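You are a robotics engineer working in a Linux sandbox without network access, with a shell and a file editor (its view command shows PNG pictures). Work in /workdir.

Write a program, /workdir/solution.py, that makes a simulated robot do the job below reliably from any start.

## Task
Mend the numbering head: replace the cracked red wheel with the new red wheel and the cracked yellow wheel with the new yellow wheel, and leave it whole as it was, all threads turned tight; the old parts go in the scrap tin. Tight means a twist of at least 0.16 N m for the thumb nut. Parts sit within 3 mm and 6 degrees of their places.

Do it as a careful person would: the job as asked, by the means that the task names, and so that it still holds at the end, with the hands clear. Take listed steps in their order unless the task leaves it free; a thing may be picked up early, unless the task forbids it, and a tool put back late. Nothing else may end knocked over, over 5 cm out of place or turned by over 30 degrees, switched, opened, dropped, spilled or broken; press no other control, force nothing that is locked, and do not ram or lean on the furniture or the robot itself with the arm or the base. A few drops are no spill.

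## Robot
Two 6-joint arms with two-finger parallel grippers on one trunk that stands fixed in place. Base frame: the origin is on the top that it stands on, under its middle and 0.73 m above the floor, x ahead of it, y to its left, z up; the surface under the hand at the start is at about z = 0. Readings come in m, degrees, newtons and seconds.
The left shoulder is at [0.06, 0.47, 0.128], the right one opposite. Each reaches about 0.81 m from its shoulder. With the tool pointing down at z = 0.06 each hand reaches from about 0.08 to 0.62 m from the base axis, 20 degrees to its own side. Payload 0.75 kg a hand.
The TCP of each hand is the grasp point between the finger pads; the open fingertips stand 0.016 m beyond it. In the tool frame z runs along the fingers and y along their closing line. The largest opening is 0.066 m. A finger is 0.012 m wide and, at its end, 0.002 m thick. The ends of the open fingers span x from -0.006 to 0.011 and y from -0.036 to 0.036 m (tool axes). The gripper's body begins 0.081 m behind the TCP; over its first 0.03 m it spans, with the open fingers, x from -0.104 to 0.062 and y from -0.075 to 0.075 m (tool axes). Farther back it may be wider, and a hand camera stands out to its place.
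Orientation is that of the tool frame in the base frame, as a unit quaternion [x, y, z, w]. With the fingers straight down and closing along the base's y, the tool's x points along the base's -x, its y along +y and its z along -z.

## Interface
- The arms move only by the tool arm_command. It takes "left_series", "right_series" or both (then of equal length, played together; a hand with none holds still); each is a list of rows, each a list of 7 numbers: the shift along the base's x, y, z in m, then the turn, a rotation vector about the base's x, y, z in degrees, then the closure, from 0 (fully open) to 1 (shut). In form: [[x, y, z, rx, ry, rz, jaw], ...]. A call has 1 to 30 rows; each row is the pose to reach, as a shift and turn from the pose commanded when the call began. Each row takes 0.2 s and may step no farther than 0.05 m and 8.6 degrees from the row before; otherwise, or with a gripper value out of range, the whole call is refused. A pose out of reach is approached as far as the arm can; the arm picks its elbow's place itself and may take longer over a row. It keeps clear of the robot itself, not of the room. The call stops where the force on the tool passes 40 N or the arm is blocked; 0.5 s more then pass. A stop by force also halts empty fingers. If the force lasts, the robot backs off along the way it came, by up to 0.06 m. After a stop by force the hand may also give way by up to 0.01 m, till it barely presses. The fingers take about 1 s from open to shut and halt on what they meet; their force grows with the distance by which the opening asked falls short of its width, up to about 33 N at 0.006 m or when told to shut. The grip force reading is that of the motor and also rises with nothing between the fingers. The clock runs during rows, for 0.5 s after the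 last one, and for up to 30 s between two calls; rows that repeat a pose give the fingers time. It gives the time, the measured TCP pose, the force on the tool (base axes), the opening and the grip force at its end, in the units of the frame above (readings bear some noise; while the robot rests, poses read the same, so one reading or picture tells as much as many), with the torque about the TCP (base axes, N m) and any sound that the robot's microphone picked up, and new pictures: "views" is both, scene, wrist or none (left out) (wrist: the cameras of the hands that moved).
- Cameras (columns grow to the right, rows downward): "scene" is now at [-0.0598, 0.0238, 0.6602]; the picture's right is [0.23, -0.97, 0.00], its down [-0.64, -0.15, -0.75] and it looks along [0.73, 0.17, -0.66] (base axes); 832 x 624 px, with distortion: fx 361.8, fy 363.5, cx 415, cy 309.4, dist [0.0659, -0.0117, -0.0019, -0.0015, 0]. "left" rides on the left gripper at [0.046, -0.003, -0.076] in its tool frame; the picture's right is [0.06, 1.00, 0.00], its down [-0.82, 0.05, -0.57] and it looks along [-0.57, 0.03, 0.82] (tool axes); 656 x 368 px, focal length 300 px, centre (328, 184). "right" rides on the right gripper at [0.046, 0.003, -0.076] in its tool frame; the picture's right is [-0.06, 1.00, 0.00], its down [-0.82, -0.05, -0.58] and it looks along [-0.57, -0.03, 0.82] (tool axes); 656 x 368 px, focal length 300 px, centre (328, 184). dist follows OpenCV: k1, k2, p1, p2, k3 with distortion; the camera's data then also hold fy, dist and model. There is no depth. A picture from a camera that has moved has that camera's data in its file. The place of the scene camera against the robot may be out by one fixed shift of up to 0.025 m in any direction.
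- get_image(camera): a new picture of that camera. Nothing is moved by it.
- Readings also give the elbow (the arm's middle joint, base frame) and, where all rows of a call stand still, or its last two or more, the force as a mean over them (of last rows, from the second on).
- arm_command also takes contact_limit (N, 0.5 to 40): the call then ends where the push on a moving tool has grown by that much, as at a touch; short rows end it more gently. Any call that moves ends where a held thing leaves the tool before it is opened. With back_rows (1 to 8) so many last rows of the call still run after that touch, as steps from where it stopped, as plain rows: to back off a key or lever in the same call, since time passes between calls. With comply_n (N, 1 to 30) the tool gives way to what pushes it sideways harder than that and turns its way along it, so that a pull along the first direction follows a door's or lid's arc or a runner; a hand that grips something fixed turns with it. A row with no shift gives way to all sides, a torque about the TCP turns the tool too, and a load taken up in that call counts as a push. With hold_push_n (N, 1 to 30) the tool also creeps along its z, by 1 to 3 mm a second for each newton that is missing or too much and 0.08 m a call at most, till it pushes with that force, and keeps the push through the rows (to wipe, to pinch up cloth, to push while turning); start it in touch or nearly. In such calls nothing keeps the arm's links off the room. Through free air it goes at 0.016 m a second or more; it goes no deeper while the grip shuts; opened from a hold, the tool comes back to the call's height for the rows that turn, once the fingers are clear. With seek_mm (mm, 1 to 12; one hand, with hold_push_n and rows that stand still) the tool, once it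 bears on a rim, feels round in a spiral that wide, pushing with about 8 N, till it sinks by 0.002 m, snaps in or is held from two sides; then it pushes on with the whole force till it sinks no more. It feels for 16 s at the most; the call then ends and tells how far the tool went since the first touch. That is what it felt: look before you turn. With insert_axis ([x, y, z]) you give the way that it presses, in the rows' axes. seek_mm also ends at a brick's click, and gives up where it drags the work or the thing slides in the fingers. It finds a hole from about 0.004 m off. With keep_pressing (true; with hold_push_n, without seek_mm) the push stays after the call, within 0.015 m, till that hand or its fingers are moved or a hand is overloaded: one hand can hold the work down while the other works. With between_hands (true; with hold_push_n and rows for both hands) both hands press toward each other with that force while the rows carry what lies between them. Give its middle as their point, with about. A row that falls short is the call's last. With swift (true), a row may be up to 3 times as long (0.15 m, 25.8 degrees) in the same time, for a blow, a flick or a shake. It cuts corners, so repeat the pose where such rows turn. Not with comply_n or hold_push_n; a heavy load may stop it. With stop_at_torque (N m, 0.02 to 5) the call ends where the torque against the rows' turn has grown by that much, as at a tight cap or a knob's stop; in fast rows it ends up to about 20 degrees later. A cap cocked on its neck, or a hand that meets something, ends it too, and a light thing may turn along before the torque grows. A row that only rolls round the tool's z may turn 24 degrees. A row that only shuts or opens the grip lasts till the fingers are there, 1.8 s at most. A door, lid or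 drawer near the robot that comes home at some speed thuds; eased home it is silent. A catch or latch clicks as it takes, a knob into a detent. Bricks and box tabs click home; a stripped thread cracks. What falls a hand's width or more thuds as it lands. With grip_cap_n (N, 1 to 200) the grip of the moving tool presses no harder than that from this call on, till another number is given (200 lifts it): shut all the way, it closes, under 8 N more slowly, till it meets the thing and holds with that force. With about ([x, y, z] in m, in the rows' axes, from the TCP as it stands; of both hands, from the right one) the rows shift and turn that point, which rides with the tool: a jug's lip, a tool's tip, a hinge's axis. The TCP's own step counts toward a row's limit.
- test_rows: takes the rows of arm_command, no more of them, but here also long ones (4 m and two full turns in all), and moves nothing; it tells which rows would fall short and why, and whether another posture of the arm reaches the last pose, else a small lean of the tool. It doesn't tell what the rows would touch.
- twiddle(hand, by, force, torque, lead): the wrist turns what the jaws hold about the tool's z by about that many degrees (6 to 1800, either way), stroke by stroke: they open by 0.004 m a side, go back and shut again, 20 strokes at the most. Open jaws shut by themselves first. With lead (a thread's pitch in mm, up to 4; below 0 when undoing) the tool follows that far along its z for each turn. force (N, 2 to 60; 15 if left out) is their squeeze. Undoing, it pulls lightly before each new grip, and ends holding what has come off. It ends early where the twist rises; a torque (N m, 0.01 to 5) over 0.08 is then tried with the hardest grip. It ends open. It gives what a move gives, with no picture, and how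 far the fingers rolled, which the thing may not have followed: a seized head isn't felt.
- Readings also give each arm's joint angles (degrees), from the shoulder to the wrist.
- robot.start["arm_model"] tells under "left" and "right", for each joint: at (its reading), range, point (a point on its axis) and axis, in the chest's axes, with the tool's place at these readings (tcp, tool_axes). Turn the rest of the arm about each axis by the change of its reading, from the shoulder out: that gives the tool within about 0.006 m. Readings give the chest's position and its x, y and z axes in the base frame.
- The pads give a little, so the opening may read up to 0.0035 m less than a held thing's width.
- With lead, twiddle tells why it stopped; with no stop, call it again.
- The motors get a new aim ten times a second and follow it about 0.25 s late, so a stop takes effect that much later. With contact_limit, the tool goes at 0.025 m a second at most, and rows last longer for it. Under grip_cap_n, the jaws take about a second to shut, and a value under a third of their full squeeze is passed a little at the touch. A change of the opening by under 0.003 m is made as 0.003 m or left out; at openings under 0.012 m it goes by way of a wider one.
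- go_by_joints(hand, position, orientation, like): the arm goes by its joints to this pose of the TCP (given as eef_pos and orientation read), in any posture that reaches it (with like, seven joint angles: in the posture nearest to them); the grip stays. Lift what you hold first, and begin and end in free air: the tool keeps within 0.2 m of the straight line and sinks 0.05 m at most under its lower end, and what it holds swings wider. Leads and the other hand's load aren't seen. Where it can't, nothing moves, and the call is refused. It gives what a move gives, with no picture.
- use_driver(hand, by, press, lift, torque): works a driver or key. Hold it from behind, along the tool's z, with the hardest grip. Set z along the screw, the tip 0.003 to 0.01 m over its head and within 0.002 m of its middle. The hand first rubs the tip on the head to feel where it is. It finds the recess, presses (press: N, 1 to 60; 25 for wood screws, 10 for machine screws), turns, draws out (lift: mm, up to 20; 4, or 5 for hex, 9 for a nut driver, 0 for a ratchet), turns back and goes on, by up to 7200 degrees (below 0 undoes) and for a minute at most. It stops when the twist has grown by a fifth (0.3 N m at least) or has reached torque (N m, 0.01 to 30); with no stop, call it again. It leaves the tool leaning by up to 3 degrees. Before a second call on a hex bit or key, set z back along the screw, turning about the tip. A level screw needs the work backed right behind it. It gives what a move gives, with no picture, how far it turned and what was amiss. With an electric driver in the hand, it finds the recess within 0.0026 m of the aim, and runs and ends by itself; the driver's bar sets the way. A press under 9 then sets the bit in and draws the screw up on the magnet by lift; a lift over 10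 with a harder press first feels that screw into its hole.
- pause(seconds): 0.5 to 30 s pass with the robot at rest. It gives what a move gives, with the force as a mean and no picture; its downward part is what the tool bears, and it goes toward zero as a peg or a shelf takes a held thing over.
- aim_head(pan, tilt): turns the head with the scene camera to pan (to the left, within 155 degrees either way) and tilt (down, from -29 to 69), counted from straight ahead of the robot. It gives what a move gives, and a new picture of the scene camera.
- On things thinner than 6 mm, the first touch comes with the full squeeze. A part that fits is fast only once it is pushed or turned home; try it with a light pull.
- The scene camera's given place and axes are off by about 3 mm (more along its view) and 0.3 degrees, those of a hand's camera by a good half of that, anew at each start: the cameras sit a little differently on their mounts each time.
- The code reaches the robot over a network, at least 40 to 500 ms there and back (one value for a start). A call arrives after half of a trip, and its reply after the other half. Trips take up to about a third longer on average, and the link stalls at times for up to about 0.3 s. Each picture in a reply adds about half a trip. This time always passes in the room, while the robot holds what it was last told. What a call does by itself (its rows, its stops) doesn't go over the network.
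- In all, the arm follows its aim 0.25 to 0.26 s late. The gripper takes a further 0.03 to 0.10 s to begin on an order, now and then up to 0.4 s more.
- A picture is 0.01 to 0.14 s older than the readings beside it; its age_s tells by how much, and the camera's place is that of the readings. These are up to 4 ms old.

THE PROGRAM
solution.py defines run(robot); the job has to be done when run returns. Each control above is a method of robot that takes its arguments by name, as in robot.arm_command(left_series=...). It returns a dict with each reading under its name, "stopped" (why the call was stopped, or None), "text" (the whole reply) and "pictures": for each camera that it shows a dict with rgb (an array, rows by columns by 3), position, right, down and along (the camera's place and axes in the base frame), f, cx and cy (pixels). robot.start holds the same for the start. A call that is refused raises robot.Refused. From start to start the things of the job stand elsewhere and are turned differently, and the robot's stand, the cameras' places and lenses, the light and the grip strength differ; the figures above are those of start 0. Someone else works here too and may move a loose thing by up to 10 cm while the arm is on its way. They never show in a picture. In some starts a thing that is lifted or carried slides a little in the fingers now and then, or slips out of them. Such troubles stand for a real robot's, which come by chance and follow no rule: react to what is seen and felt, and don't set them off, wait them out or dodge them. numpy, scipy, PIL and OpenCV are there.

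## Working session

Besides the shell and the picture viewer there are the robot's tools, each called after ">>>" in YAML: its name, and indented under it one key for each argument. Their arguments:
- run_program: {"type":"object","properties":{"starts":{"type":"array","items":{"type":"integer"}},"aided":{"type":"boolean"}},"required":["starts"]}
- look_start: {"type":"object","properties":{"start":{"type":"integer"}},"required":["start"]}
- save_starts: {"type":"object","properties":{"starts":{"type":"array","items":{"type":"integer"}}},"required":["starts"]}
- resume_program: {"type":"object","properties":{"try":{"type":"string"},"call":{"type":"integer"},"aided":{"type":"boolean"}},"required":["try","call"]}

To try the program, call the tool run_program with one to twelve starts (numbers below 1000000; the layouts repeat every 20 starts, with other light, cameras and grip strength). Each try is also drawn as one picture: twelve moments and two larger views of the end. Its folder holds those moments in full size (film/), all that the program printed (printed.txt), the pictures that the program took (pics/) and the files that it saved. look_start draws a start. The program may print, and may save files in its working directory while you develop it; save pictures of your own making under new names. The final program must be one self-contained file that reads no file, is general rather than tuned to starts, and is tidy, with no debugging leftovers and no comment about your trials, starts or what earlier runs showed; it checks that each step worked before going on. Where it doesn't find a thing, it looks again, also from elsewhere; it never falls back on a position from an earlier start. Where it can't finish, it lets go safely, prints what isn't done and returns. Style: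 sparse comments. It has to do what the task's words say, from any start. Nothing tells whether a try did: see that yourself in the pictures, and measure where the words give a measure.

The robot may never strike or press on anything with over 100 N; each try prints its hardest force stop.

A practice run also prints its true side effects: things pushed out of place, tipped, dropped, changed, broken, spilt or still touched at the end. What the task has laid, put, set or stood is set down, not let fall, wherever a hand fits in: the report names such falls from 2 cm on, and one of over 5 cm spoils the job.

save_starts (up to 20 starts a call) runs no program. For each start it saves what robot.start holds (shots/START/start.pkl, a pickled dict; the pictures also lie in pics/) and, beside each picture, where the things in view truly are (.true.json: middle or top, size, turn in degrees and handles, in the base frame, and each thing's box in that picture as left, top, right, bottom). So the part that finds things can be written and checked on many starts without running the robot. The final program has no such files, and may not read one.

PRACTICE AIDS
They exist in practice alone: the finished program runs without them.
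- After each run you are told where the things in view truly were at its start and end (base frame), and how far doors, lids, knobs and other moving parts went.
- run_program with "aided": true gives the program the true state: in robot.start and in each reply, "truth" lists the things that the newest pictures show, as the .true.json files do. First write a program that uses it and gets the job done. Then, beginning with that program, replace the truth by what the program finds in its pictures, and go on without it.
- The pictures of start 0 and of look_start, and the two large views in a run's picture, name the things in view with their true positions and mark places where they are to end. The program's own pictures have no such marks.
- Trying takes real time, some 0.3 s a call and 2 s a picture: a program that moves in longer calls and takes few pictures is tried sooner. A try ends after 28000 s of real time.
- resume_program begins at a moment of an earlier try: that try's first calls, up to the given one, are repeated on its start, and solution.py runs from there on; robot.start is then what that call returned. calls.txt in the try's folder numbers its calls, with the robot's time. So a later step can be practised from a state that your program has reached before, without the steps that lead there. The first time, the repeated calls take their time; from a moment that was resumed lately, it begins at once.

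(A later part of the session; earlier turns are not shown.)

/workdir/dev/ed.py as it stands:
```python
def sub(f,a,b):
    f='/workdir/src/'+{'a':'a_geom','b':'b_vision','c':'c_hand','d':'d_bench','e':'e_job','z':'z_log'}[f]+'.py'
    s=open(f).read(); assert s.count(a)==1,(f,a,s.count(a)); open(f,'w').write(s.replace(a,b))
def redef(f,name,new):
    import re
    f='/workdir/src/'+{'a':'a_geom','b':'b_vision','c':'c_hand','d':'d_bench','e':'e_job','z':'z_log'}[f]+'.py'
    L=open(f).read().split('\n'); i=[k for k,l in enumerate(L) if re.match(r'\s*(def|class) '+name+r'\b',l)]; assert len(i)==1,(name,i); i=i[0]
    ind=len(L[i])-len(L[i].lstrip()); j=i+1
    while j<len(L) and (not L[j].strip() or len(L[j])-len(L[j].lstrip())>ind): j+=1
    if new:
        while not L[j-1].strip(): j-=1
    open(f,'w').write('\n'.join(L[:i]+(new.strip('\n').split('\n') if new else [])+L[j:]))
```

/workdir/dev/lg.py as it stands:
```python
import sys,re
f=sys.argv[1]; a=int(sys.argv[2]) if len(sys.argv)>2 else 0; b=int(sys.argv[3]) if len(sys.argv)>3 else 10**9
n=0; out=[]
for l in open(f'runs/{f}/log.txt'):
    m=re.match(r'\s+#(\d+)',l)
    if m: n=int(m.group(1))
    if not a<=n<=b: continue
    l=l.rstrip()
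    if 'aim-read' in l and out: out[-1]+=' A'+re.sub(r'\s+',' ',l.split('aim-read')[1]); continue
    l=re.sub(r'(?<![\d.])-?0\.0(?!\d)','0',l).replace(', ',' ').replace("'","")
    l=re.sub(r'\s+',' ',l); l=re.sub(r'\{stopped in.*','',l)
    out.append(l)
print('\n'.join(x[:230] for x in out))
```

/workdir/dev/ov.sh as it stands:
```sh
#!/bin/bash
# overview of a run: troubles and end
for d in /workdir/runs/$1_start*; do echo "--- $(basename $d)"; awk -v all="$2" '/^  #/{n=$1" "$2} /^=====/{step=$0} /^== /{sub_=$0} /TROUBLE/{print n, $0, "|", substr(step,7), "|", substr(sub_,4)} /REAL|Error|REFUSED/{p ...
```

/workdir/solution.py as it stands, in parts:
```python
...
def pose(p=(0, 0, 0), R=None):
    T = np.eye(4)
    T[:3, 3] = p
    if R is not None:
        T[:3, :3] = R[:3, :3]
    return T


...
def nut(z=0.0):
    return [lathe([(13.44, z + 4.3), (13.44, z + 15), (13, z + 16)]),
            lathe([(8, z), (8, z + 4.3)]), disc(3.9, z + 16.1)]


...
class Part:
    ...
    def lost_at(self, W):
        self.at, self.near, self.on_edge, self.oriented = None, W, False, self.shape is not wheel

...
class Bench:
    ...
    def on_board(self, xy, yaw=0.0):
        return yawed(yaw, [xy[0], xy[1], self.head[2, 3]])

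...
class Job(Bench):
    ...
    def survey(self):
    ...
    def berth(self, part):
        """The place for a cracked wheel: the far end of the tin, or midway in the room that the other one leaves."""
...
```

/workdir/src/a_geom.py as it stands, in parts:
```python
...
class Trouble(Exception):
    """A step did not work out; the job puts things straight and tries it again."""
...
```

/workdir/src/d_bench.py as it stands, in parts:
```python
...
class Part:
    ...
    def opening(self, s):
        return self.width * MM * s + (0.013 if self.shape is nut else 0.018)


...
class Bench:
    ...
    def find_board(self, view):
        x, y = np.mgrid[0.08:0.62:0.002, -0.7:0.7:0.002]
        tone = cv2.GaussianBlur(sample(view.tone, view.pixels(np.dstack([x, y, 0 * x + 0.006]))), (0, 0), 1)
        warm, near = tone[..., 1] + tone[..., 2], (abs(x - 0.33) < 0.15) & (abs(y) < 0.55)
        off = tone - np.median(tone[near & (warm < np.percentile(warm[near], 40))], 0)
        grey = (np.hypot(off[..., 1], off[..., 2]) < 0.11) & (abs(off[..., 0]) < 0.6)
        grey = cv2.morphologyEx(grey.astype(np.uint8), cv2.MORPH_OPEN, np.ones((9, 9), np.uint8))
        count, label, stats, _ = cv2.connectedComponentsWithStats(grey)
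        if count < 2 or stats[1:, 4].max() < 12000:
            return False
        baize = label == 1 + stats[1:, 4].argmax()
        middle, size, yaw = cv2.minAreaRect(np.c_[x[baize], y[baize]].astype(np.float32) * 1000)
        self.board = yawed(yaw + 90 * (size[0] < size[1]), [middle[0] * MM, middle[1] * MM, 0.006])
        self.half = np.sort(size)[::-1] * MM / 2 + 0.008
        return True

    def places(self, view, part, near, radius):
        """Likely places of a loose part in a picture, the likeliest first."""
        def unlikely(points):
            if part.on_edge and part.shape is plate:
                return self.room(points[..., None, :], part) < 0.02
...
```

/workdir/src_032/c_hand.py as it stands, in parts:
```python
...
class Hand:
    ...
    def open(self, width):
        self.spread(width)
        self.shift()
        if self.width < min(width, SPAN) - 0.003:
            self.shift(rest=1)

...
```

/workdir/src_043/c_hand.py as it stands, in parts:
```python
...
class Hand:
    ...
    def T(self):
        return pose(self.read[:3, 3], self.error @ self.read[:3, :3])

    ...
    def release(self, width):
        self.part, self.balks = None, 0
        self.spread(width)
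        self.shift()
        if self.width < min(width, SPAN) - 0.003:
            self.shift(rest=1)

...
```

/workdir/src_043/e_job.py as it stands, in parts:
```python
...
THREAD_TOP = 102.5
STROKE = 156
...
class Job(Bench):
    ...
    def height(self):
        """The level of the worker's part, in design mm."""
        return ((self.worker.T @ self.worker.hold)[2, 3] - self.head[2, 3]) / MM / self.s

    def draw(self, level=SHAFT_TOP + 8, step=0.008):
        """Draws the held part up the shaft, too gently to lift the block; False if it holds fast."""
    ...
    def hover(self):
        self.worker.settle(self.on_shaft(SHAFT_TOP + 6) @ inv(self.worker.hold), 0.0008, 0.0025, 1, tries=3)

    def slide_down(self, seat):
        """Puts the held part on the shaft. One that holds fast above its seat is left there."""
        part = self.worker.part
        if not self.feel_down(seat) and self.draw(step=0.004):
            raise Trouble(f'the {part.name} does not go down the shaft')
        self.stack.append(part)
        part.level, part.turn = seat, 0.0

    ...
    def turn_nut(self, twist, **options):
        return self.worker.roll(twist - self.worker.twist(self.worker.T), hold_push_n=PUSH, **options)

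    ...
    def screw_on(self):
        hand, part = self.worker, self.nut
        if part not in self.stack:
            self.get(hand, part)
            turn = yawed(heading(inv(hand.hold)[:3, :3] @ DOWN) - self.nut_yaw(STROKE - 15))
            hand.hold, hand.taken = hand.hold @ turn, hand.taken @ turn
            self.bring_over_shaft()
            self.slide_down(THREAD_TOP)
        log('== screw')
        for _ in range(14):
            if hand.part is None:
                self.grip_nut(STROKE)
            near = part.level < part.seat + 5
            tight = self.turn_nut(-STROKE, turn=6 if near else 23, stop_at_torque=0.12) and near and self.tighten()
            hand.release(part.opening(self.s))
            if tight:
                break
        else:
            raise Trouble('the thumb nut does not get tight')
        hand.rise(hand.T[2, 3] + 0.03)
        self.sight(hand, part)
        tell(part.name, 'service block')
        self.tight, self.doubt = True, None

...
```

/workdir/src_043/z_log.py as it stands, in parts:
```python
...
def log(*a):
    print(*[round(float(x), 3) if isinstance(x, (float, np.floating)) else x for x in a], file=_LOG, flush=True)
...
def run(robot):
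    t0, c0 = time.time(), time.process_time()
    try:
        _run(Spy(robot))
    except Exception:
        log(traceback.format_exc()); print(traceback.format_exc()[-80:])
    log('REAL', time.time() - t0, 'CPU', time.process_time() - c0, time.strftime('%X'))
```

View /workdir/pics/m.png

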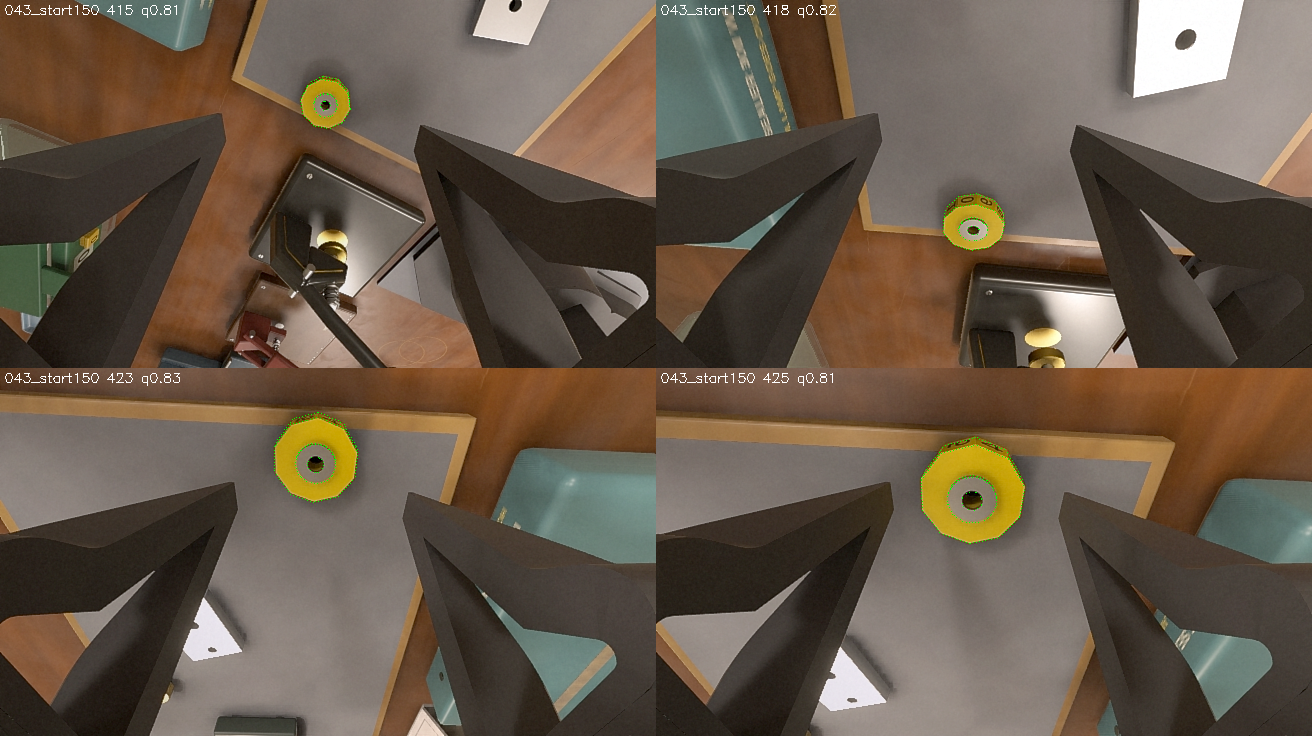

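```bash
cd /workdir && dev/ov.sh 043 | grep -v REAL | cut -c1-140; for d in runs/043_start15*; do echo $d; head -c 300 $d/printed.txt; done
```

```text
--- 043_start143
--- 043_start144
--- 043_start145
--- 043_start146
--- 043_start147
#466 787 TROUBLE the head is not where it was | tighten the thumb nut | grasp thumb nut left [0.0, 0.0, 21.5, 0.0, 0.0, -147.5]
--- 043_start148
--- 043_start149
#242 318 TROUBLE something is in the way of the cracked yellow wheel | scrap the cracked yellow wheel | scrap cracked yellow wheel
#563 742 TROUBLE the thumb nut slipped from the fingers | tighten the thumb nut | bring thumb nut
#603 799 TROUBLE the thumb nut is nowhere to be seen | find the thumb nut | bring thumb nut
#643 864 TROUBLE the thumb nut is nowhere to be seen | tighten the thumb nut | bring thumb nut
#682 918 TROUBLE the thumb nut is nowhere to be seen | tighten the thumb nut | bring thumb nut
#724 990 TROUBLE the thumb nut is nowhere to be seen | tighten the thumb nut | bring thumb nut
#741 1012 TROUBLE something is in the way of the left hand | tighten the thumb nut | grasp thumb nut left [0.0, 0.0, 21.5, 0.0, 0.0, -126.0]
#757 1035 TROUBLE there is no room to grip the thumb nut | tighten the thumb nut | nudge thumb nut [328.7, 191.0, -17.9, 0.5, -1.0, -9.4] [3
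#759 1037 TROUBLE there is no room to grip the thumb nut | tighten the thumb nut | nudge thumb nut [327.8, 191.0, -19.3, 0.3, -0.7, -10.6] [
--- 043_start150
--- 043_start151
--- 043_start152
#141 184 TROUBLE the thumb nut slipped from the fingers | take off the thumb nut | put aside thumb nut
#296 357 TROUBLE the cracked red wheel does not lie in the tin | scrap the cracked red wheel | scrap cracked red wheel
#379 469 TROUBLE the yellow wheel slipped from the fingers | put on the yellow wheel | put aside yellow wheel
--- 043_start153
#339 405 TROUBLE the yellow wheel is not where it was | put on the yellow wheel | grasp yellow wheel left [0.0, 0.0, 19.5, 0.0, 0.0, -90.0]
--- 043_start154
runs/043_start150
runs/043_start151
runs/043_start152
runs/043_start153
runs/043_start154
```

```bash
cd /workdir && python dev/lg.py 043_start152 364 400 | grep -v "^ held\|collar\|perch\|crack " | cut -c1-135; echo; python dev/lg.py 043_start152 290 312 | grep -v "^ held\|collar\|perch\|crack " | cut -c1-135; echo; python dev/lg.py 043_start149 230 246 | grep -v "^ held\|collar\|perch\|crack " | cut -c1-190
```

```text
 #364 453 L (1r [0 0 -2.3 0.1 0.1 0.1]) > p [335.4 121.1 85.1] z [2.5 -0.2] y-76.6 F [-0.7 1.2 5.1] T0.00 w40.9/26 A [ 0. 0. -2.35] [0.
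 rel [0 1.0 59.1 -0.1 -0.2 -0.1] level 58.343 seat 58.0
 #365 454 L (1r [0 0 0 0 0 0]) > p [335.3 120.8 85.1] z [2.6 -0.3] y-76.5 F [-0.6 0.5 1.2] T0.01 w60.9/0 A [ 0.1 0.3 -2.35] [ 0.13 0.19
 #366 455 L (2r [0 0 43.0 0 0 0]) > p [333.8 121.9 115.9] z [1.5 1.0] y-76.5 F [-0.1 -0.5 -1.5] T0.04 w60.9/0 A [ 1.6 -0.8 9.85] [-1.13
 see 367 head q0.74 [335.3 120.9 5.8 0 0.2 -94.6]
 head [335.4 121.3 5.8 0 0 -94.6] skew [-1.69 1.37 0. ]
 see 367 blue wheel q0.70 [335.5 121.6 65.0 -0.3 0.2 -94.7]
 on shaft blue wheel 58.454 -0.126 0.232
===== put on the yellow wheel
 #368 457 L (3r [0 0 62.9 0 0 0]) > p [334.6 119.8 178.2] z [1.5 0.7] y-76.5 F [0 -0.1 -1.3] T0.04 w65.9/0 A [ 0.8 1.3 10.43] [-0.88 -0
 #369 459 L (9r [6.3 345.6 -7.4 -2.3 -1.0 48.7]) > p [343.7 463.8 184.8] z [3.4 0.1] y-27.5 F [1.9 -0.2 0.6] T0.04 w65.9/0 A [-2. 2.9 -
 places yellow wheel [(0.7 [368.0 463.7]) (0.11 [458.3 430.3]) (0.04 [405.1 434.0]) (0.04 [328.4 441.4])]
 see 370 yellow wheel q0.78 [369.2 459.1 4.6 0 24.4 19.2]
 grip [0 0 -126.0] room 0.002
 grip [11.5 15.9 54.0] room 0.004
 grip [11.5 15.9 -126.0] room 0.004
== grasp yellow wheel left [0 0 19.5 0 0 -126.0]
 #371 461 L (4r [0 0 0 4.8 0.1 -79.2]) > p [339.3 463.4 183.9] z [2.3 -1.1] y-106.4 F [-1.4 -0.5 -1.1] T0.04 w60.9/0 A [ 2.4 3.3 -2.68]
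 #372 462 L (1r [29.9 -1.7 -13.1 2.8 0.9 -0.4]) > p [366.7 463.2 170.3] z [1.2 1.3] y-107.3 F [-2.0 0.1 -0.5] T-0.02 w60.9/0 A [ 4.88 1
 #373 463 L (4r [2.1 -1.3 -94.8 0.3 -0.2 0.4]) > p [375.1 463.3 82.7] z [2.4 1.8] y-106.8 F [-0.1 0.8 1.7] T-0.02 w60.9/0 A [-1.42 0.36
 see 374 yellow wheel q0.85 [367.8 457.9 7.4 1.5 24.4 18.1]
 #375 464 L (2r [-6.1 -2.4 -39.3 -0.1 0.9 -0.9]) > p [368.6 460.2 43.1] z [1.7 1.8] y-107.7 F [-0.2 -0.6 1.3] T0.04 w60.9/0 A [-1.01 1.
 see 376 yellow wheel q0.86 [368.6 457.0 6.9 0.2 23.4 18.2]
 #377 466 L (1r [0 -0.6 -18.3 -0.1 0.2 -0.2]) > p [369.0 459.3 25.3] z [1.7 1.8] y-108.0 F [-2.7 0.5 9.2] T-0.01 w60.4/0 A [-1.38 1.37 
 #378 467 L (2r [0 0 0 0 0 0]) > p [371.4 458.5 25.3] z [2.3 1.5] y-107.9 F [1.2 0 5.9] T0.05 w41.4/26 {grip_cap_n: 28} A [-3.78 2.17 -
 taken [2.3 0 -18.4 -22.6 0 126.0]
== put aside yellow wheel
 #379 469 L (6r [0 0 153.5 0 0 0]) > p [365.8 458.8 167.2] z [-0.2 1.8] y-108.1 F [-0.5 0.3 -1.2] T-0.01 w16.2/0 stopped in row 6 (left
TROUBLE the yellow wheel slipped from the fingers
===== put on the yellow wheel
 #380 470 L (2r [0 0 0 0 0 0]) > p [365.7 458.9 167.4] z [-0.2 1.8] y-108.1 F [-0.1 -0.1 0] T-0.03 w0/22 A [ 0.1 -0.1 -0.2] [0. 0. 0.]
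 #381 472 L (1r [0 0 0 0 0 0]) > p [365.7 459.2 167.4] z [-0.2 2.0] y-108.1 F [0.2 0 0.2] T-0.01 w53.1/0 A [ 0.1 -0.4 -0.2] [-0.16 0.03
===== find the yellow wheel
 #382 472 L (1r [7.8 23.5 3.4 -0.4 -1.6 -0.1]) > p [369.8 481.6 168.3] z [0.8 1.6] y-107.9 F [-1.9 0.5 -0.6] T0.02 w66.0/0 A [3.79 0.66
 places yellow wheel [(0.4 [377.6 483.9]) (0.1 [459.7 430.3]) (0.05 [484.7 403.0]) (0.05 [246.7 447.0])]
 see 383 yellow wheel q0.84 [377.3 482.4 -0.1 0.4 2.2 4.4]
===== put on the yellow wheel
 #384 474 L (4r [0 0 90.5 0 0 0]) > p [373.8 481.4 255.4] z [0.5 1.5] y-107.8 F [-1.0 0 -0.4] T0.02 w66.0/0 A [-0.21 0.86 5.67] [ 0.01 
 #385 475 L (1r [11.2 24.8 -4.6 0.3 -0.8 0]) > p [381.9 506.2 254.4] z [1.7 1.5] y-108.1 F [-1.8 -0.8 -1.0] T0.02 w66.0/0 A [2.87 0.84 
 places yellow wheel [(0.37 [375.8 483.9]) (0.14 [460.8 436.0]) (0.07 [488.7 402.0]) (0.04 [256.7 445.3])]
 see 386 yellow wheel q0.82 [376.4 483.7 1.6 0.2 0.6 4.8]
 grip [0 0 -90.0] room 0.001
 grip [0 19.6 90.0] room 0.003
 grip [0 19.6 -90.0] room 0.003
== grasp yellow wheel left [0 0 19.5 0 0 -90.0]
 #387 477 L (3r [-5.5 -22.4 -83.6 -0.3 -0.1 22.9]) > p [380.5 485.4 176.7] z [2.1 2.3] y-85.4 F [-0.1 0 0.7] T-0.05 w60.0/0 A [-1.24 -0
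 #388 478 L (5r [-3.5 -1.3 -100.3 -0.4 0.7 0.2]) > p [376.6 484.2 77.6] z [1.5 2.2] y-85.1 F [0.5 0.1 1.0] T-0.03 w60.0/0 A [-0.83 -0.8
 see 389 yellow wheel q0.82 [377.9 480.9 0.3 -0.3 1.8 3.8]
 #390 480 L (2r [1.1 -2.7 -37.8 -0.3 0.2 -0.9]) > p [377.6 481.8 40.0] z [1.1 1.7] y-85.5 F [0.7 0.4 -0.1] T0.01 w60.0/0 A [-0.71 -1.17
 see 391 yellow wheel q0.81 [378.2 480.3 0.1 0 1.8 3.4]
 #392 481 L (1r [0.5 -1.1 -18.5 0 -0.1 -0.9]) > p [378.7 479.8 21.2] z [1.5 1.6] y-86.0 F [0.4 0.3 0.7] T0.01 w60.0/0 A [-1.28 -0.26 -4
 #393 482 L (2r [0 0 0 0 0 0]) > p [378.5 479.7 20.2] z [1.5 1.7] y-86.5 F [0.2 0.2 3.7] T-0.01 w40.9/26 {grip_cap_n: 28} A [-1.08 -0.1
 taken [-0.8 0 -20.1 0 0 90.0]
== turn over yellow wheel
 #394 484 L (6r [0 0 158.6 0 0 0]) > p [375.6 479.8 167.2] z [-0.1 1.8] y-86.7 F [0.1 0.5 -1.5] T0.01 w40.9/26 A [ 1.82 -0.26 7.64] [-0
 #395 486 L (6r [0 0 0 -1.7 -3.1 122.6]) > p [374.4 480.0 173.4] z [-1.2 2.3] y35.3 F [-2.5 -1.2 -2.0] T-0.03 w40.9/26 A [ 3.02 -0.46 1
 #396 489 L (13r [-164.4 -460.0 106.6 -0.5 -2.5 0.7]) > p [214.7 19.5 278.6] z [2.0 2.8] y36.4 F [-2.0 3.8 -2.2] T-0.01 w40.9/26 A [-1.
 #397 492 L (12r [0 0 0 -90.0 0 0]) > p [212.4 18.2 281.9] z [2.2 -57.2] y38.4 F [-0.7 -1.0 0.5] T0.04 w40.9/25 A [ 0.62 1.34 -0.46] [-
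 #398 494 R (7r [0 0 0 -4.4 -0.1 155.1]) > p [280.6 -466.0 276.3] z [1.3 0.2] y35.6 F [1.4 0.5 0.5] T-0.01 w66.0/0 A [-6.85 -5.45 -4.4 
 #399 497 R (9r [-70.6 336.0 3.7 -0.2 1.3 0.4]) > p [209.7 -132.7 275.7] z [0.6 -1.1] y36.4 F [-0.7 -1.8 -0.5] T0.04 w66.0/0 A [-6.55 -
 #400 500 R (12r [0 0 0 90.0 0 0]) > p [206.6 -129.6 279.5] z [0.3 57.3] y35.9 F [-0.5 0.6 1.4] T-0.07 w66.0/0 A [-3.45 -5.85 -3.9 ] [ 
 see 401 yellow wheel q0.77 [40.9 -16.2 6.8 -2.3 0.8 -1.9]
 rel [-38.1 25.2 136.1 -4.3 -4.2 -13.6] [0 0 19.5 0 0 -18.0]

 #290 350 L (1r [0.2 0.1 -10.2 0.2 0.1 0]) > p [383.6 -43.8 53.3] z [5.6 -5.1] y-93.7 F [1.3 -1.1 0.7] T0.01 w40.9/26 A [-2.09 0.59 -0.
 #291 351 L (1r [-1.5 1.1 -5.9 0.4 0.5 0]) > p [382.1 -43.3 47.3] z [5.2 -4.9] y-93.8 F [1.2 -0.8 0.7] T-0.01 w40.9/25 A [-2.06 1.15 0.
 #292 353 L (8r [0 0 -30.0 0 0 0]) > p [381.2 -41.5 37.1] z [5.0 -4.5] y-93.8 F [-2.6 5.4 -1.3] T0.03 w40.9/26 {contact_limit: 5} stopp
 down 1.989 [382.3 -44.1 15.8 -2.8 4.3 -76.0]
 #293 354 L (1r [0 0 0 0 0 0]) > p [380.3 -41.5 37.1] z [4.6 -4.4] y-93.8 F [-2.3 3.2 -0.4] T0.01 w49.0/0 A [0.9 0. 0. ] [-1.98 -1.16 -
 #294 355 L (2r [0 0 48.0 -1.7 -1.1 0]) > p [379.9 -40.9 66.9] z [4.9 -4.5] y-93.7 F [-0.3 0.3 -1.5] T0.00 w49.0/0 A [ 1.3 -0.6 18.2] [
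 #295 356 L (1r [0 0 18.2 -1.3 -0.8 0]) > p [380.7 -41.5 86.0] z [5.6 -5.7] y-93.7 F [0 -0.2 -0.5] T0.00 w49.0/0 A [ 0.5 0. 17.3] [-3.6
 #296 357 L (4r [0 0 94.8 -8.5 -5.3 0]) > p [381.8 -45.4 180.6] z [10.7 -13.9] y-93.6 F [0.8 0.2 -1.7] T0.01 w49.0/0 A [-0.6 3.9 17.45]
 places cracked red wheel [(0.11 [382.3 -41.2]) (0.05 [359.6 -62.9]) (0.04 [403.0 -66.8]) (0 [412.9 -48.1])]
TROUBLE the cracked red wheel does not lie in the tin
===== scrap the cracked red wheel
 #298 358 L (1r [0 0 0 0 0 0]) > p [382.6 -45.5 186.4] z [11.3 -14.5] y-93.5 F [1.4 -2.5 0.2] T0.00 w52.9/0 A [-1.4 4. 11.65] [-3.01 -1
===== scrap the cracked red wheel
 #299 362 L (14r [-102.6 515.4 83.6 6.5 16.1 57.8]) > p [282.1 471.0 288.1] z [3.7 -0.3] y-34.9 F [0.7 0.1 -0.6] T0.08 w52.9/0 A [-3.5 
 #300 365 R (12r [89.3 448.4 -109.1 -0.5 -0.5 52.7]) > p [372.7 -22.8 165.4] z [0.2 0.4] y-68.1 F [-3.2 -3.8 -1.3] T-0.02 w66.0/0 A [-6
 places cracked red wheel [(0.85 [376.5 -28.0]) (0.08 [352.3 -8.4]) (0.07 [467.6 -54.5]) (0.05 [351.1 -46.4])]
 see 301 cracked red wheel q0.80 [375.8 -27.2 12.0 0.1 0.2 -3.2]
===== check the stripped head
 #302 369 R (12r [-92.7 -447.3 104.6 -0.3 0.4 -51.9]) > p [280.2 -466.6 276.2] z [0.7 -0.1] y-119.2 F [0.5 0.5 0.4] T-0.02 w66.0/0 A [-
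 #303 371 L (10r [52.5 -348.9 -115.3 2.0 2.6 3.3]) > p [329.1 126.8 170.1] z [1.4 3.2] y-32.2 F [-0.6 2.4 -1.2] T-0.04 w65.9/0 A [ 2.01
 see 304 head q0.77 [335.9 123.2 6.4 -0.3 -0.1 -93.9]
 head [335.2 123.0 6.3 0 0 -93.9] skew [-1.89 1.18 -0. ]
 see 304 white wheel q0.77 [334.6 123.4 38.1 -0.3 0.1 -91.4]
 on shaft white wheel 31.348 2.481 0.724
===== put on the red wheel
 #305 374 L (4r [7.1 131.2 1.2 -3.4 -1.3 15.7]) > p [339.9 251.9 172.8] z [2.1 0.2] y-16.1 F [2.2 -1.1 1.5] T0.05 w65.9/0 A [-1.7 4.27 
 places red wheel [(0.87 [366.2 250.9]) (0.07 [481.2 303.6]) (0.06 [481.2 212.6]) (0.04 [480.0 255.7])]
 see 306 red wheel q0.81 [365.3 250.9 9.1 -1.5 -0.7 14.9]
 #307 375 L (2r [-52.5 44.0 -1.5 1.1 0.1 -13.9]) > p [286.7 295.2 174.4] z [2.1 0.4] y-30.0 F [1.5 -2.1 0.6] T0.05 w65.9/0 A [-1.02 4.9
 #308 376 L (3r [0.7 0.7 -90.3 0.4 0 0]) > p [286.7 296.7 89.6] z [2.5 -0.1] y-30.4 F [0.9 0.2 0.5] T-0.02 w65.9/0 A [ -0.34 4.12 -13.8
 see 309 red wheel q0.78 [363.9 247.9 9.3 0 0.3 -93.2]
 digits 0.872 0.209
 grip [0 0 -18.0] room 0.022
 grip [0 0 54.0] room 0.028
 grip [11.5 15.9 54.0] room 0.034
 grip [18.6 -6.1 162.0] room 0.021
== grasp red wheel left [0 0 19.5 0 0 -18.0]
 #310 378 L (3r [0 0 89.7 0 0 0]) > p [285.1 299.3 168.2] z [1.6 1.1] y-29.9 F [-0.7 -0.7 -1.7] T0.01 w60.9/0 A [ 1.26 1.52 -2.66] [-1.
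 #311 379 L (4r [0 0 0 5.4 -0.2 -81.0]) > p [286.6 300.0 170.8] z [2.5 1.9] y-110.5 F [0.2 -1.3 -0.3] T-0.02 w60.9/0 A [-0.24 0.82 -5.2
 #312 380 L (3r [78.6 -49.2 0.5 -1.0 0.4 -0.7]) > p [361.5 250.9 170.8] z [2.5 0.7] y-111.9 F [-2.4 0.2 -1.4] T0.04 w60.9/0 A [ 3.42 0.

 #230 304 R (5r [0 0 0 0.5 1.7 -105.7]) > p [259.5 -10.6 168.4] z [-0.8 -1.2] y-85.5 F [-0.1 -0.5 -0.9] T0.04 w41.0/26 A [-0.48 1.47 17.76] [ 2.15 -1.11 -0.52]
 #231 305 R (1r [29.1 -6.3 3.4 1.2 -0.9 -0.7]) > p [286.7 -17.1 173.9] z [-0.1 0.1] y-86.8 F [-0.5 -2.3 -1.0] T-0.02 w41.0/25 A [ 1.46 1.7 15.62] [ 2.06 -1.22 -0.03]
 see 232 held cracked yellow wheel q0.67 [286.8 -19.1 156.2 0.2 -0.1 147.5]
 see 232 tin q0.57 [385.0 -89.2 5.3 0.4 0.6 87.7]
 tin score 0.47
 #233 307 R (4r [97.2 -99.1 -2.1 -0.1 -0.1 -5.6]) > p [385.2 -112.4 171.6] z [0.2 0.2] y-92.4 F [2.5 3.2 -0.4] T-0.04 w41.0/25 A [ 0.13 -2.09 15.78] [ 1.77 -1.25 0.09]
 #234 309 R (4r [-1.1 -3.2 -90.1 -0.1 0.1 0.1]) > p [380.4 -116.7 93.1] z [0.8 1.1] y-92.3 F [0.9 0.4 0.8] T-0.03 w41.0/25 A [ 3.79 -1.02 4.19] [ 0.68 -0.44 0.03]
 #235 310 R (1r [2.9 0.4 -15.5 -1.0 0.7 0]) > p [382.7 -117.5 75.0] z [0.1 0.1] y-92.1 F [-0.3 -0.2 -0.3] T0.01 w41.0/26 A [4.44 0.22 6.76] [ 0.77 -0.48 -0.17]
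 see 236 held cracked yellow wheel q0.73 [382.7 -119.4 57.6 0 0 142.5]
 see 236 tin q0.68 [388.3 -89.3 -1.3 -1.0 0.4 89.0]
 #237 311 R (1r [4.3 1.0 -15.4 -0.1 0.1 0.9]) > p [388.8 -116.0 61.4] z [0.2 0.4] y-91.5 F [-0.3 -0.1 -0.4] T-0.01 w41.0/25 A [ 2.69 -0.3 4.93] [ 0.39 -0.24 0.09]
 #238 312 R (1r [-0.8 -0.3 -20.2 -0.3 0.2 0.4]) > p [388.7 -117.0 41.4] z [-0.2 -0.2] y-91.1 F [1.5 1.9 0.7] T-0.05 w41.0/26 A [1.95 0.41 4.77] [ 0.69 -0.52 0.12]
 #239 313 R (8r [0 0 -30.0 0 0 0]) > p [389.1 -116.3 40.6] z [-0.2 0] y-91.1 F [0.2 -1.7 3.2] T0.04 w41.0/26 {contact_limit: 5} stopped in row 3 (right hand): the force on the tool changed b
 #240 315 R (8r [0 0 -30.0 0 0 0]) > p [390.6 -114.9 39.3] z [0.3 0.5] y-91.1 F [0 0.2 3.3] T0.03 w41.0/25 {contact_limit: 5} stopped in row 5 (right hand): the force on the tool changed by 
 #241 316 R (8r [0 0 -30.0 0 0 0]) > p [391.8 -113.4 38.9] z [0.8 1.0] y-91.1 F [1.0 0.8 3.9] T-0.02 w41.0/26 {contact_limit: 5} stopped in row 4 (right hand): the force on the tool changed 
 #242 318 R (8r [0 0 -30.0 0 0 0]) > p [391.4 -113.8 38.5] z [0.7 0.9] y-91.1 F [-0.1 1.0 3.7] T0.00 w41.0/25 {contact_limit: 5} stopped in row 5 (right hand): the force on the tool changed 
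TROUBLE something is in the way of the cracked yellow wheel
===== scrap the cracked yellow wheel
 #243 319 R (2r [0 0 0 0 0 0]) > p [389.5 -116.3 38.7] z [0.2 0.2] y-91.1 F [-1.0 -1.3 0.8] T0.00 w41.0/26 A [ 1.9 2.5 -0.2] [ 0.29 -0.11 0.12]
== put aside cracked yellow wheel
 #244 321 R (5r [0 0 141.1 0 0 0]) > p [392.1 -113.6 170.7] z [-0.7 -0.7] y-91.1 F [-0.4 -0.5 -0.4] T-0.03 w41.0/25 A [-0.7 -0.2 8.86] [ 1.17 -1.01 0.12]
 #245 322 R (3r [-41.6 -10.2 1.1 0.8 -0.6 16.1]) > p [354.3 -121.6 177.5] z [0.1 1.1] y-75.7 F [2.4 2.7 0.5] T-0.01 w41.0/25 A [-4.46 -2.42 3.12] [ 0.33 -0.55 0.83]
 see 246 held cracked yellow wheel q0.76 [354.6 -123.2 161.8 -0.7 4.3 156.7]
 bare 246 0 1.0
```

```bash
cd /workdir && cat > dev/sf.py <<'EOF'
import sys,re,glob,numpy as np
for d in sorted(sum((glob.glob(f'runs/{r}_start*') for r in sys.argv[1:]),[])):
    try: L=open(d+'/log.txt').read().split('\n')
    except FileNotFoundError: continue
    name=None; head=None; h0=None; seeks=0; mx=0; prev=None
    for l in L:
        if l.startswith('====='): name=l[6:]; 
        m=re.match(r'\s+#(\d+).*> p \[([^\]]+)\] z \[([^\]]+)\] y(\S+) F \[([^\]]+)\] T(\S+) w([\d.]+)',l)
        if m:
            n=m.group(1); F=eval(m.group(5)); seeks+='seek_mm' in l
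            mx=max(mx,np.hypot(*F[:2]))
        m=re.match(r'\s*head \[([^\]]+)\]',l)
        if m:
            v=np.array(eval(m.group(1)))
            if h0 is None or name=='find the things': h0=v
            elif np.hypot(*(v-head)[:2])>6 or abs(v[5]-head[5])>3.5 or seeks>1: print(d[5:],n,name,'seeks',seeks,'F%.1f'%mx,'moved',(v-head)[[0,1,5]].round(1))
            head=v; seeks=0; mx=0
    if head is not None and (np.hypot(*(head-h0)[:2])>8 or abs(head[5]-h0[5])>6): print(d[5:],'   TOTAL',(head-h0)[[0,1,5]].round(1))
EOF
python dev/sf.py 030 040 041 043
```

```text
030_start47 423 put on the yellow wheel seeks 2 F4.9 moved [ 0.2  0.2 -0.1]
030_start47    TOTAL [-9.6  1.4 -7.7]
030_start52 423 put on the yellow wheel seeks 2 F3.9 moved [ 0.2 -0.3  0.2]
030_start53 308 put on the red wheel seeks 2 F8.2 moved [ 1.1 -1.1 -0.9]
030_start53 341 put on the blue wheel seeks 2 F3.4 moved [-0.2  1.3 -0.2]
030_start53 443 put on the yellow wheel seeks 3 F4.2 moved [ 0.  -0.5  0.7]
030_start55 425 put on the end plate seeks 2 F3.5 moved [-0.6  0.8  0.3]
030_start71 105 take off the thumb nut seeks 0 F3.2 moved [-3.9  2.1 -3.7]
030_start78 343 put on the red wheel seeks 2 F5.7 moved [ 2.  -4.5 -0.3]
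040_start120 332 put on the red wheel seeks 2 F5.4 moved [ 1.9 -1.8 -0.2]
040_start122 366 put on the red wheel seeks 2 F5.4 moved [ 0.9 -1.5  0.4]
040_start122 397 put on the blue wheel seeks 2 F3.9 moved [ 0.   0.1 -0.2]
040_start123 307 put on the red wheel seeks 2 F5.4 moved [ 0.5  2.3 -0.2]
040_start123 449 put on the yellow wheel seeks 2 F5.3 moved [ 0.1  0.1 -0.4]
040_start126 307 put on the red wheel seeks 2 F4.3 moved [ 1.  -0.3  1.1]
040_start126 378 put on the yellow wheel seeks 2 F6.5 moved [-1.   0.6 -0.2]
040_start126    TOTAL [-5.6 -0.7 -6.5]
040_start127 326 put on the red wheel seeks 2 F7.5 moved [0.4 0.1 0.1]
040_start129 555 tighten the thumb nut seeks 2 F3.8 moved [-0.9 -0.5  0.3]
040_start130 487 put on the yellow wheel seeks 2 F5.8 moved [-0.4  1.3  0.1]
040_start130 570 tighten the thumb nut seeks 3 F12.3 moved [ 1.4 -1.9 -8.8]
040_start130    TOTAL [  1.5  -3.  -12.8]
041_start130 440 put on the blue wheel seeks 2 F6.4 moved [ 0.2 -0.4  0.3]
041_start132 334 put on the red wheel seeks 2 F3.2 moved [ 2.  -1.6 -0.1]
041_start132 424 put on the yellow wheel seeks 2 F6.5 moved [-0.5  0.5  0.6]
041_start134 351 put on the red wheel seeks 2 F2.9 moved [ 1.8 -2.7 -0.1]
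041_start135 396 put on the yellow wheel seeks 3 F6.7 moved [ 0.8  0.1 -0.1]
041_start135 497 put on the end plate seeks 5 F3.5 moved [ 0.2 -0.2  0.5]
041_start136 334 put on the red wheel seeks 2 F7.5 moved [ 0.5 -0.1  1.5]
041_start136 403 put on the yellow wheel seeks 2 F3.7 moved [-0.4 -0.5  0.2]
041_start137 379 put on the red wheel seeks 3 F3.9 moved [-1.2 -0.5 -0.8]
041_start137 418 put on the blue wheel seeks 2 F6.1 moved [ 0.8  0.  -0.4]
041_start138 419 put on the yellow wheel seeks 2 F5.2 moved [-0.4  0.   0.2]
041_start142 383 put on the red wheel seeks 2 F5.1 moved [ 2.4 -2.9  0.2]
041_start142 482 put on the yellow wheel seeks 2 F4.9 moved [0.  1.  0.3]
043_start143 434 put on the end plate seeks 2 F5.2 moved [0.6 0.9 0.2]
043_start145 433 put on the yellow wheel seeks 2 F3.8 moved [-0.2  0.8 -0.5]
043_start146 399 put on the yellow wheel seeks 2 F4.3 moved [ 0.3 -1.1  0.1]
043_start147 304 put on the red wheel seeks 2 F4.1 moved [ 0.1  1.5 -0.2]
043_start147 470 tighten the thumb nut seeks 3 F8.2 moved [-11.8  -0.8 -11.7]
043_start147 531 tighten the thumb nut seeks 4 F8.1 moved [-7.2 -2.4 -6.7]
043_start147    TOTAL [-25.1  -4.2 -29.8]
043_start149 416 put on the red wheel seeks 3 F7.0 moved [ 1.8 -2.   0.2]
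043_start149 453 put on the blue wheel seeks 2 F4.8 moved [ 0.3  0.4 -0.1]
043_start150 474 put on the yellow wheel seeks 2 F3.4 moved [ 0.4 -0.6  0.5]
043_start150 543 tighten the thumb nut seeks 2 F9.1 moved [-0.1 -0.9  0.6]
043_start152 336 put on the red wheel seeks 2 F6.5 moved [-0.7 -1.1 -0.4]
043_start154 95 take off the thumb nut seeks 0 F4.8 moved [-3.5  5.2 -0.2]
```

```bash
cd /workdir && python - <<'EOF'
exec(open('dev/ed.py').read())
sub('e','''                        return True
                    self.hover()
        return False
''','''                        return True
                    self.hover()
                elif hand.part is self.nut:
                    return True
        return False
''')
sub('e','''            self.slide_down(THREAD_TOP)
        log('== screw')
''','''            self.slide_down(THREAD_TOP)
            self.turn_nut(-STROKE, stop_at_torque=0.12)
            log('  started', self.height())
            if self.height() > THREAD_TOP + 2.5 and self.draw(step=0.004):
                raise Trouble('the thumb nut has not taken the thread')
            hand.release(part.opening(self.s))
        log('== screw')
''')
EOF
cat dev/x_101.py; echo ------; cat dev/x_135.py; cat dev/mk.sh; sed -n 560,566p runs/043_start149/calls.txt | cut -c1-120;  grep -n "" runs/043_start147/calls.txt | sed -n 418,424p | cut -c1-120; python dev/lg.py 043_start147 412 424 | grep "^==\|^ #" | cut -c1-100
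```

```text
def _run(robot):
    job = Job(robot)
    job.stack = [job.white, job.red, job.blue, job.yellow]
    job.old_red.scrapped = job.old_yellow.scrapped = True
    job.red.at = job.yellow.at = pose()
    job.survey()
    job.red.at = job.yellow.at = None
    job.inspected = True
    job.plate.at = job.on_board([0.40, 0.40])
    job.run()
------
def _run(robot):
    job = Job(robot)
    where = job.hands[0].T[:2, 3].copy()
    job.stack.pop()
    job.survey()
    job.nut.lost_at(job.on_board(where))
    job.doubt, job.trouble = job.nut, Trouble('staged')
    job.run()
#!/bin/bash
cd /workdir && cat src/[a-e]_*.py src/z_log.py > solution.py && python -c "import ast;ast.parse(open('solution.py').read())" && (python -m pyflakes solution.py 2>/dev/null | head; true)
560 736.9 s arm_command
561 738.2 s arm_command
562 740.1 s arm_command
563 741.6 s arm_command
564 742.7 s arm_command
565 744.0 s arm_command
566 745.9 s arm_command
418:418 674.5 s arm_command
419:419 674.9 s get_image
420:420 676.7 s arm_command
421:421 678.6 s arm_command
422:422 679.0 s get_image
423:423 681.1 s arm_command
424:424 682.3 s arm_command
 #412 660 L (1r [0 0 -4.0 0.1 -0.1 -0.1]) > p [342.1 190.4 115.7] z [-1.5 0.2] y-100.6 F [-0.7 0.9 9
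 #413 667 L (4r [0 0 0 0 0 0]) > p [341.2 191.1 105.7] z [-0.4 -1.4] y-100.0 F [-0.1 -0.5 6.2] T-0.0
 #414 668 L (1r [0 0 -2.0 0.9 0.5 -0.4]) > p [341.2 191.1 105.8] z [-0.5 -1.2] y-100.2 F [-0.2 -0.4 
 #415 670 L (1r [0 0 -2.0 0.7 0.4 -0.3]) > p [341.3 191.0 105.6] z [-1.0 -0.4] y-100.3 F [-1.2 0.4 2
 #416 671 L (1r [0 0 -2.0 0.4 0.2 -0.3]) > p [341.3 190.9 105.6] z [-1.1 -0.3] y-100.4 F [-2.6 0.2 6
 #417 673 L (1r [0 0 0 0 0 0]) > p [341.5 190.7 105.6] z [-1.0 -0.4] y-100.4 F [0.6 -0.5 0.8] T0.03 
 #418 674 L (2r [0 0 43.0 0 0 0]) > p [340.3 193.3 134.3] z [-2.2 1.3] y-100.6 F [0 -0.1 -1.6] T0.05
===== tighten the thumb nut
 #420 677 L (2r [0 0 48.0 0 0 0]) > p [342.1 191.6 181.1] z [-2.5 1.5] y-100.8 F [-0.3 0.3 -0.6] T0.
 #421 679 L (5r [-43.1 158.5 -6.8 -1.6 -1.2 13.9]) > p [300.4 346.3 187.3] z [0.1 -1.4] y-87.1 F [1.
== grasp thumb nut left [0 0 21.5 0 0 -162.0]
 #423 681 L (3r [0 0 0 -0.2 -1.2 -56.9]) > p [297.5 348.2 186.9] z [-1.0 -2.0] y-143.6 F [-1.3 0.1 -
 #424 682 L (1r [1.9 -21.0 -12.6 1.1 0.1 -0.4]) > p [298.6 329.4 174.4] z [-1.0 -0.9] y-144.4 F [-1.
```

```bash
cd /workdir && cat > dev/x_149.py <<'EOF'
def _run(robot):
    job = Job(robot)
    job.stack = [job.white, job.red, job.blue, job.yellow, job.plate]
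    job.old_red.scrapped = job.old_yellow.scrapped = True
    job.red.at = job.yellow.at = pose()
    job.survey()
    job.red.at = job.yellow.at = None
    job.old_yellow.at = job.berth(job.old_yellow)
    job.inspected = True
    job.nut.lost_at(job.on_board([0.33, 0.28]))
    job.run()
EOF
cat src/[a-e]_*.py src/z_log.py dev/x_149.py | sed 's/self.height() > THREAD_TOP + 2.5 and self.draw/self.draw/' > solution.py
```

```text
(no output)
```

>>> resume_program:
  try: "043_start149"
  call: 568

```text
start 149: the program ran to its end; ended at 1164 s after 287 calls; force stops 0; side effects: none; picture: runs/044_start149/film.png
truly, at the start (base frame, m): white wheel middle [0.321, 0.125, 0.039], turned -87.0 degrees; red wheel middle [0.27, 0.317, 0.009], turned 49.0 degrees; blue wheel middle [0.321, 0.125, 0.067], turned -87.0 degrees; yellow wheel middle [0.373, 0.459, 0.009], turned -100.0 degrees; end plate middle [0.322, 0.117, 0.092], turned -87.0 degrees; thumb nut middle [0.321, 0.125, 0.106], turned -87.0 degrees; cracked red wheel middle [0.321, 0.125, 0.053], turned -87.0 degrees; cracked yellow wheel middle [0.321, 0.125, 0.08], turned -87.0 degrees; scrap tin top [0.384, -0.071, 0.006], turned -87.0 degrees; scrap tin middle [0.384, -0.071, 0.012], turned -87.0 degrees; service block middle [0.321, 0.125, 0.056], turned -87.0 degrees; leaflet middle [0.592, -0.022, 0.129], turned -87.0 degrees; grey baize board middle [0.321, 0.125, -0.004], turned -87.0 degrees; sleeve heat sealer bar middle [0.567, 0.365, 0.087], turned to -0.0 degrees (shut 0.0, open 24.0); library seal press lever middle [0.244, 0.577, 0.123], turned to -0.0 degrees (shut 0.0, open 26.0); picture postcard middle [0.727, -0.037, 0.299], turned -87.0 degrees
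truly, at the end (base frame, m): white wheel middle [0.321, 0.125, 0.039], turned -84.0 degrees; red wheel middle [0.321, 0.125, 0.053], turned -87.0 degrees; blue wheel middle [0.321, 0.125, 0.067], turned -86.0 degrees; yellow wheel middle [0.321, 0.125, 0.08], turned -86.0 degrees; end plate middle [0.321, 0.118, 0.092], turned -86.0 degrees; thumb nut middle [0.321, 0.125, 0.106], turned -85.0 degrees; cracked red wheel middle [0.384, -0.058, 0.013], turned -141.0 degrees; cracked yellow wheel middle [0.39, -0.109, 0.013], turned 111.0 degrees; scrap tin top [0.384, -0.073, 0.006], turned -87.0 degrees; library seal press lever middle [0.244, 0.577, 0.123], turned to -0.0 degrees (shut 0.0, open 26.0); numbering press knob middle [0.331, -0.57, 0.066], turned to -0.0 degrees (shut 0.0, open 18.0); library seal press seal die middle [0.271, 0.578, 0.049], slid to -0.0 (shut 0.0, open 0.016); library seal press middle [0.271, 0.578, 0.041], turned -87.0 degrees; numbering press middle [0.334, -0.57, 0.034], turned -87.0 degrees; coin counting bank zero key middle [0.479, 0.645, 0.071], slid to -0.0 (shut 0.0, open 0.003); sleeve heat sealer bar middle [0.567, 0.365, 0.087], turned to -0.0 degrees (shut 0.0, open 24.0)
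truly, parts that move: sleeve heat sealer bar turns from 0 (shut) to 24 (open) degrees: -0 at the start, -0 to -0 on the way, -0 at the end; library seal press lever turns from 0 (shut) to 26 (open) degrees: -0 at the start, -0 to -0 on the way, -0 at the end; library seal press seal die slides from 0 (shut) to 16 (open) mm: -0 at the start, -0 to -0 on the way, -0 at the end; coin counting bank zero key slides from 0 (shut) to 3 (open) mm: -0 at the start, -0 to -0 on the way, -0 at the end; hole punch lever turns from 0 (shut) to 20 (open) degrees: -0 at the start, -0 to -0 on the way, -0 at the end; postage printer print key slides from 0 (shut) to 3 (open) mm: -0 at the start, -0 to -0 on the way, -0 at the end; coin counting bank lid turns from 0 (shut) to 100 (open) degrees: -0 at the start, -0 to -0 on the way, -0 at the end; numbering press knob turns from 0 (shut) to 18 (open) degrees: -0 at the start, -0 to -0 on the way, -0 at the end
```

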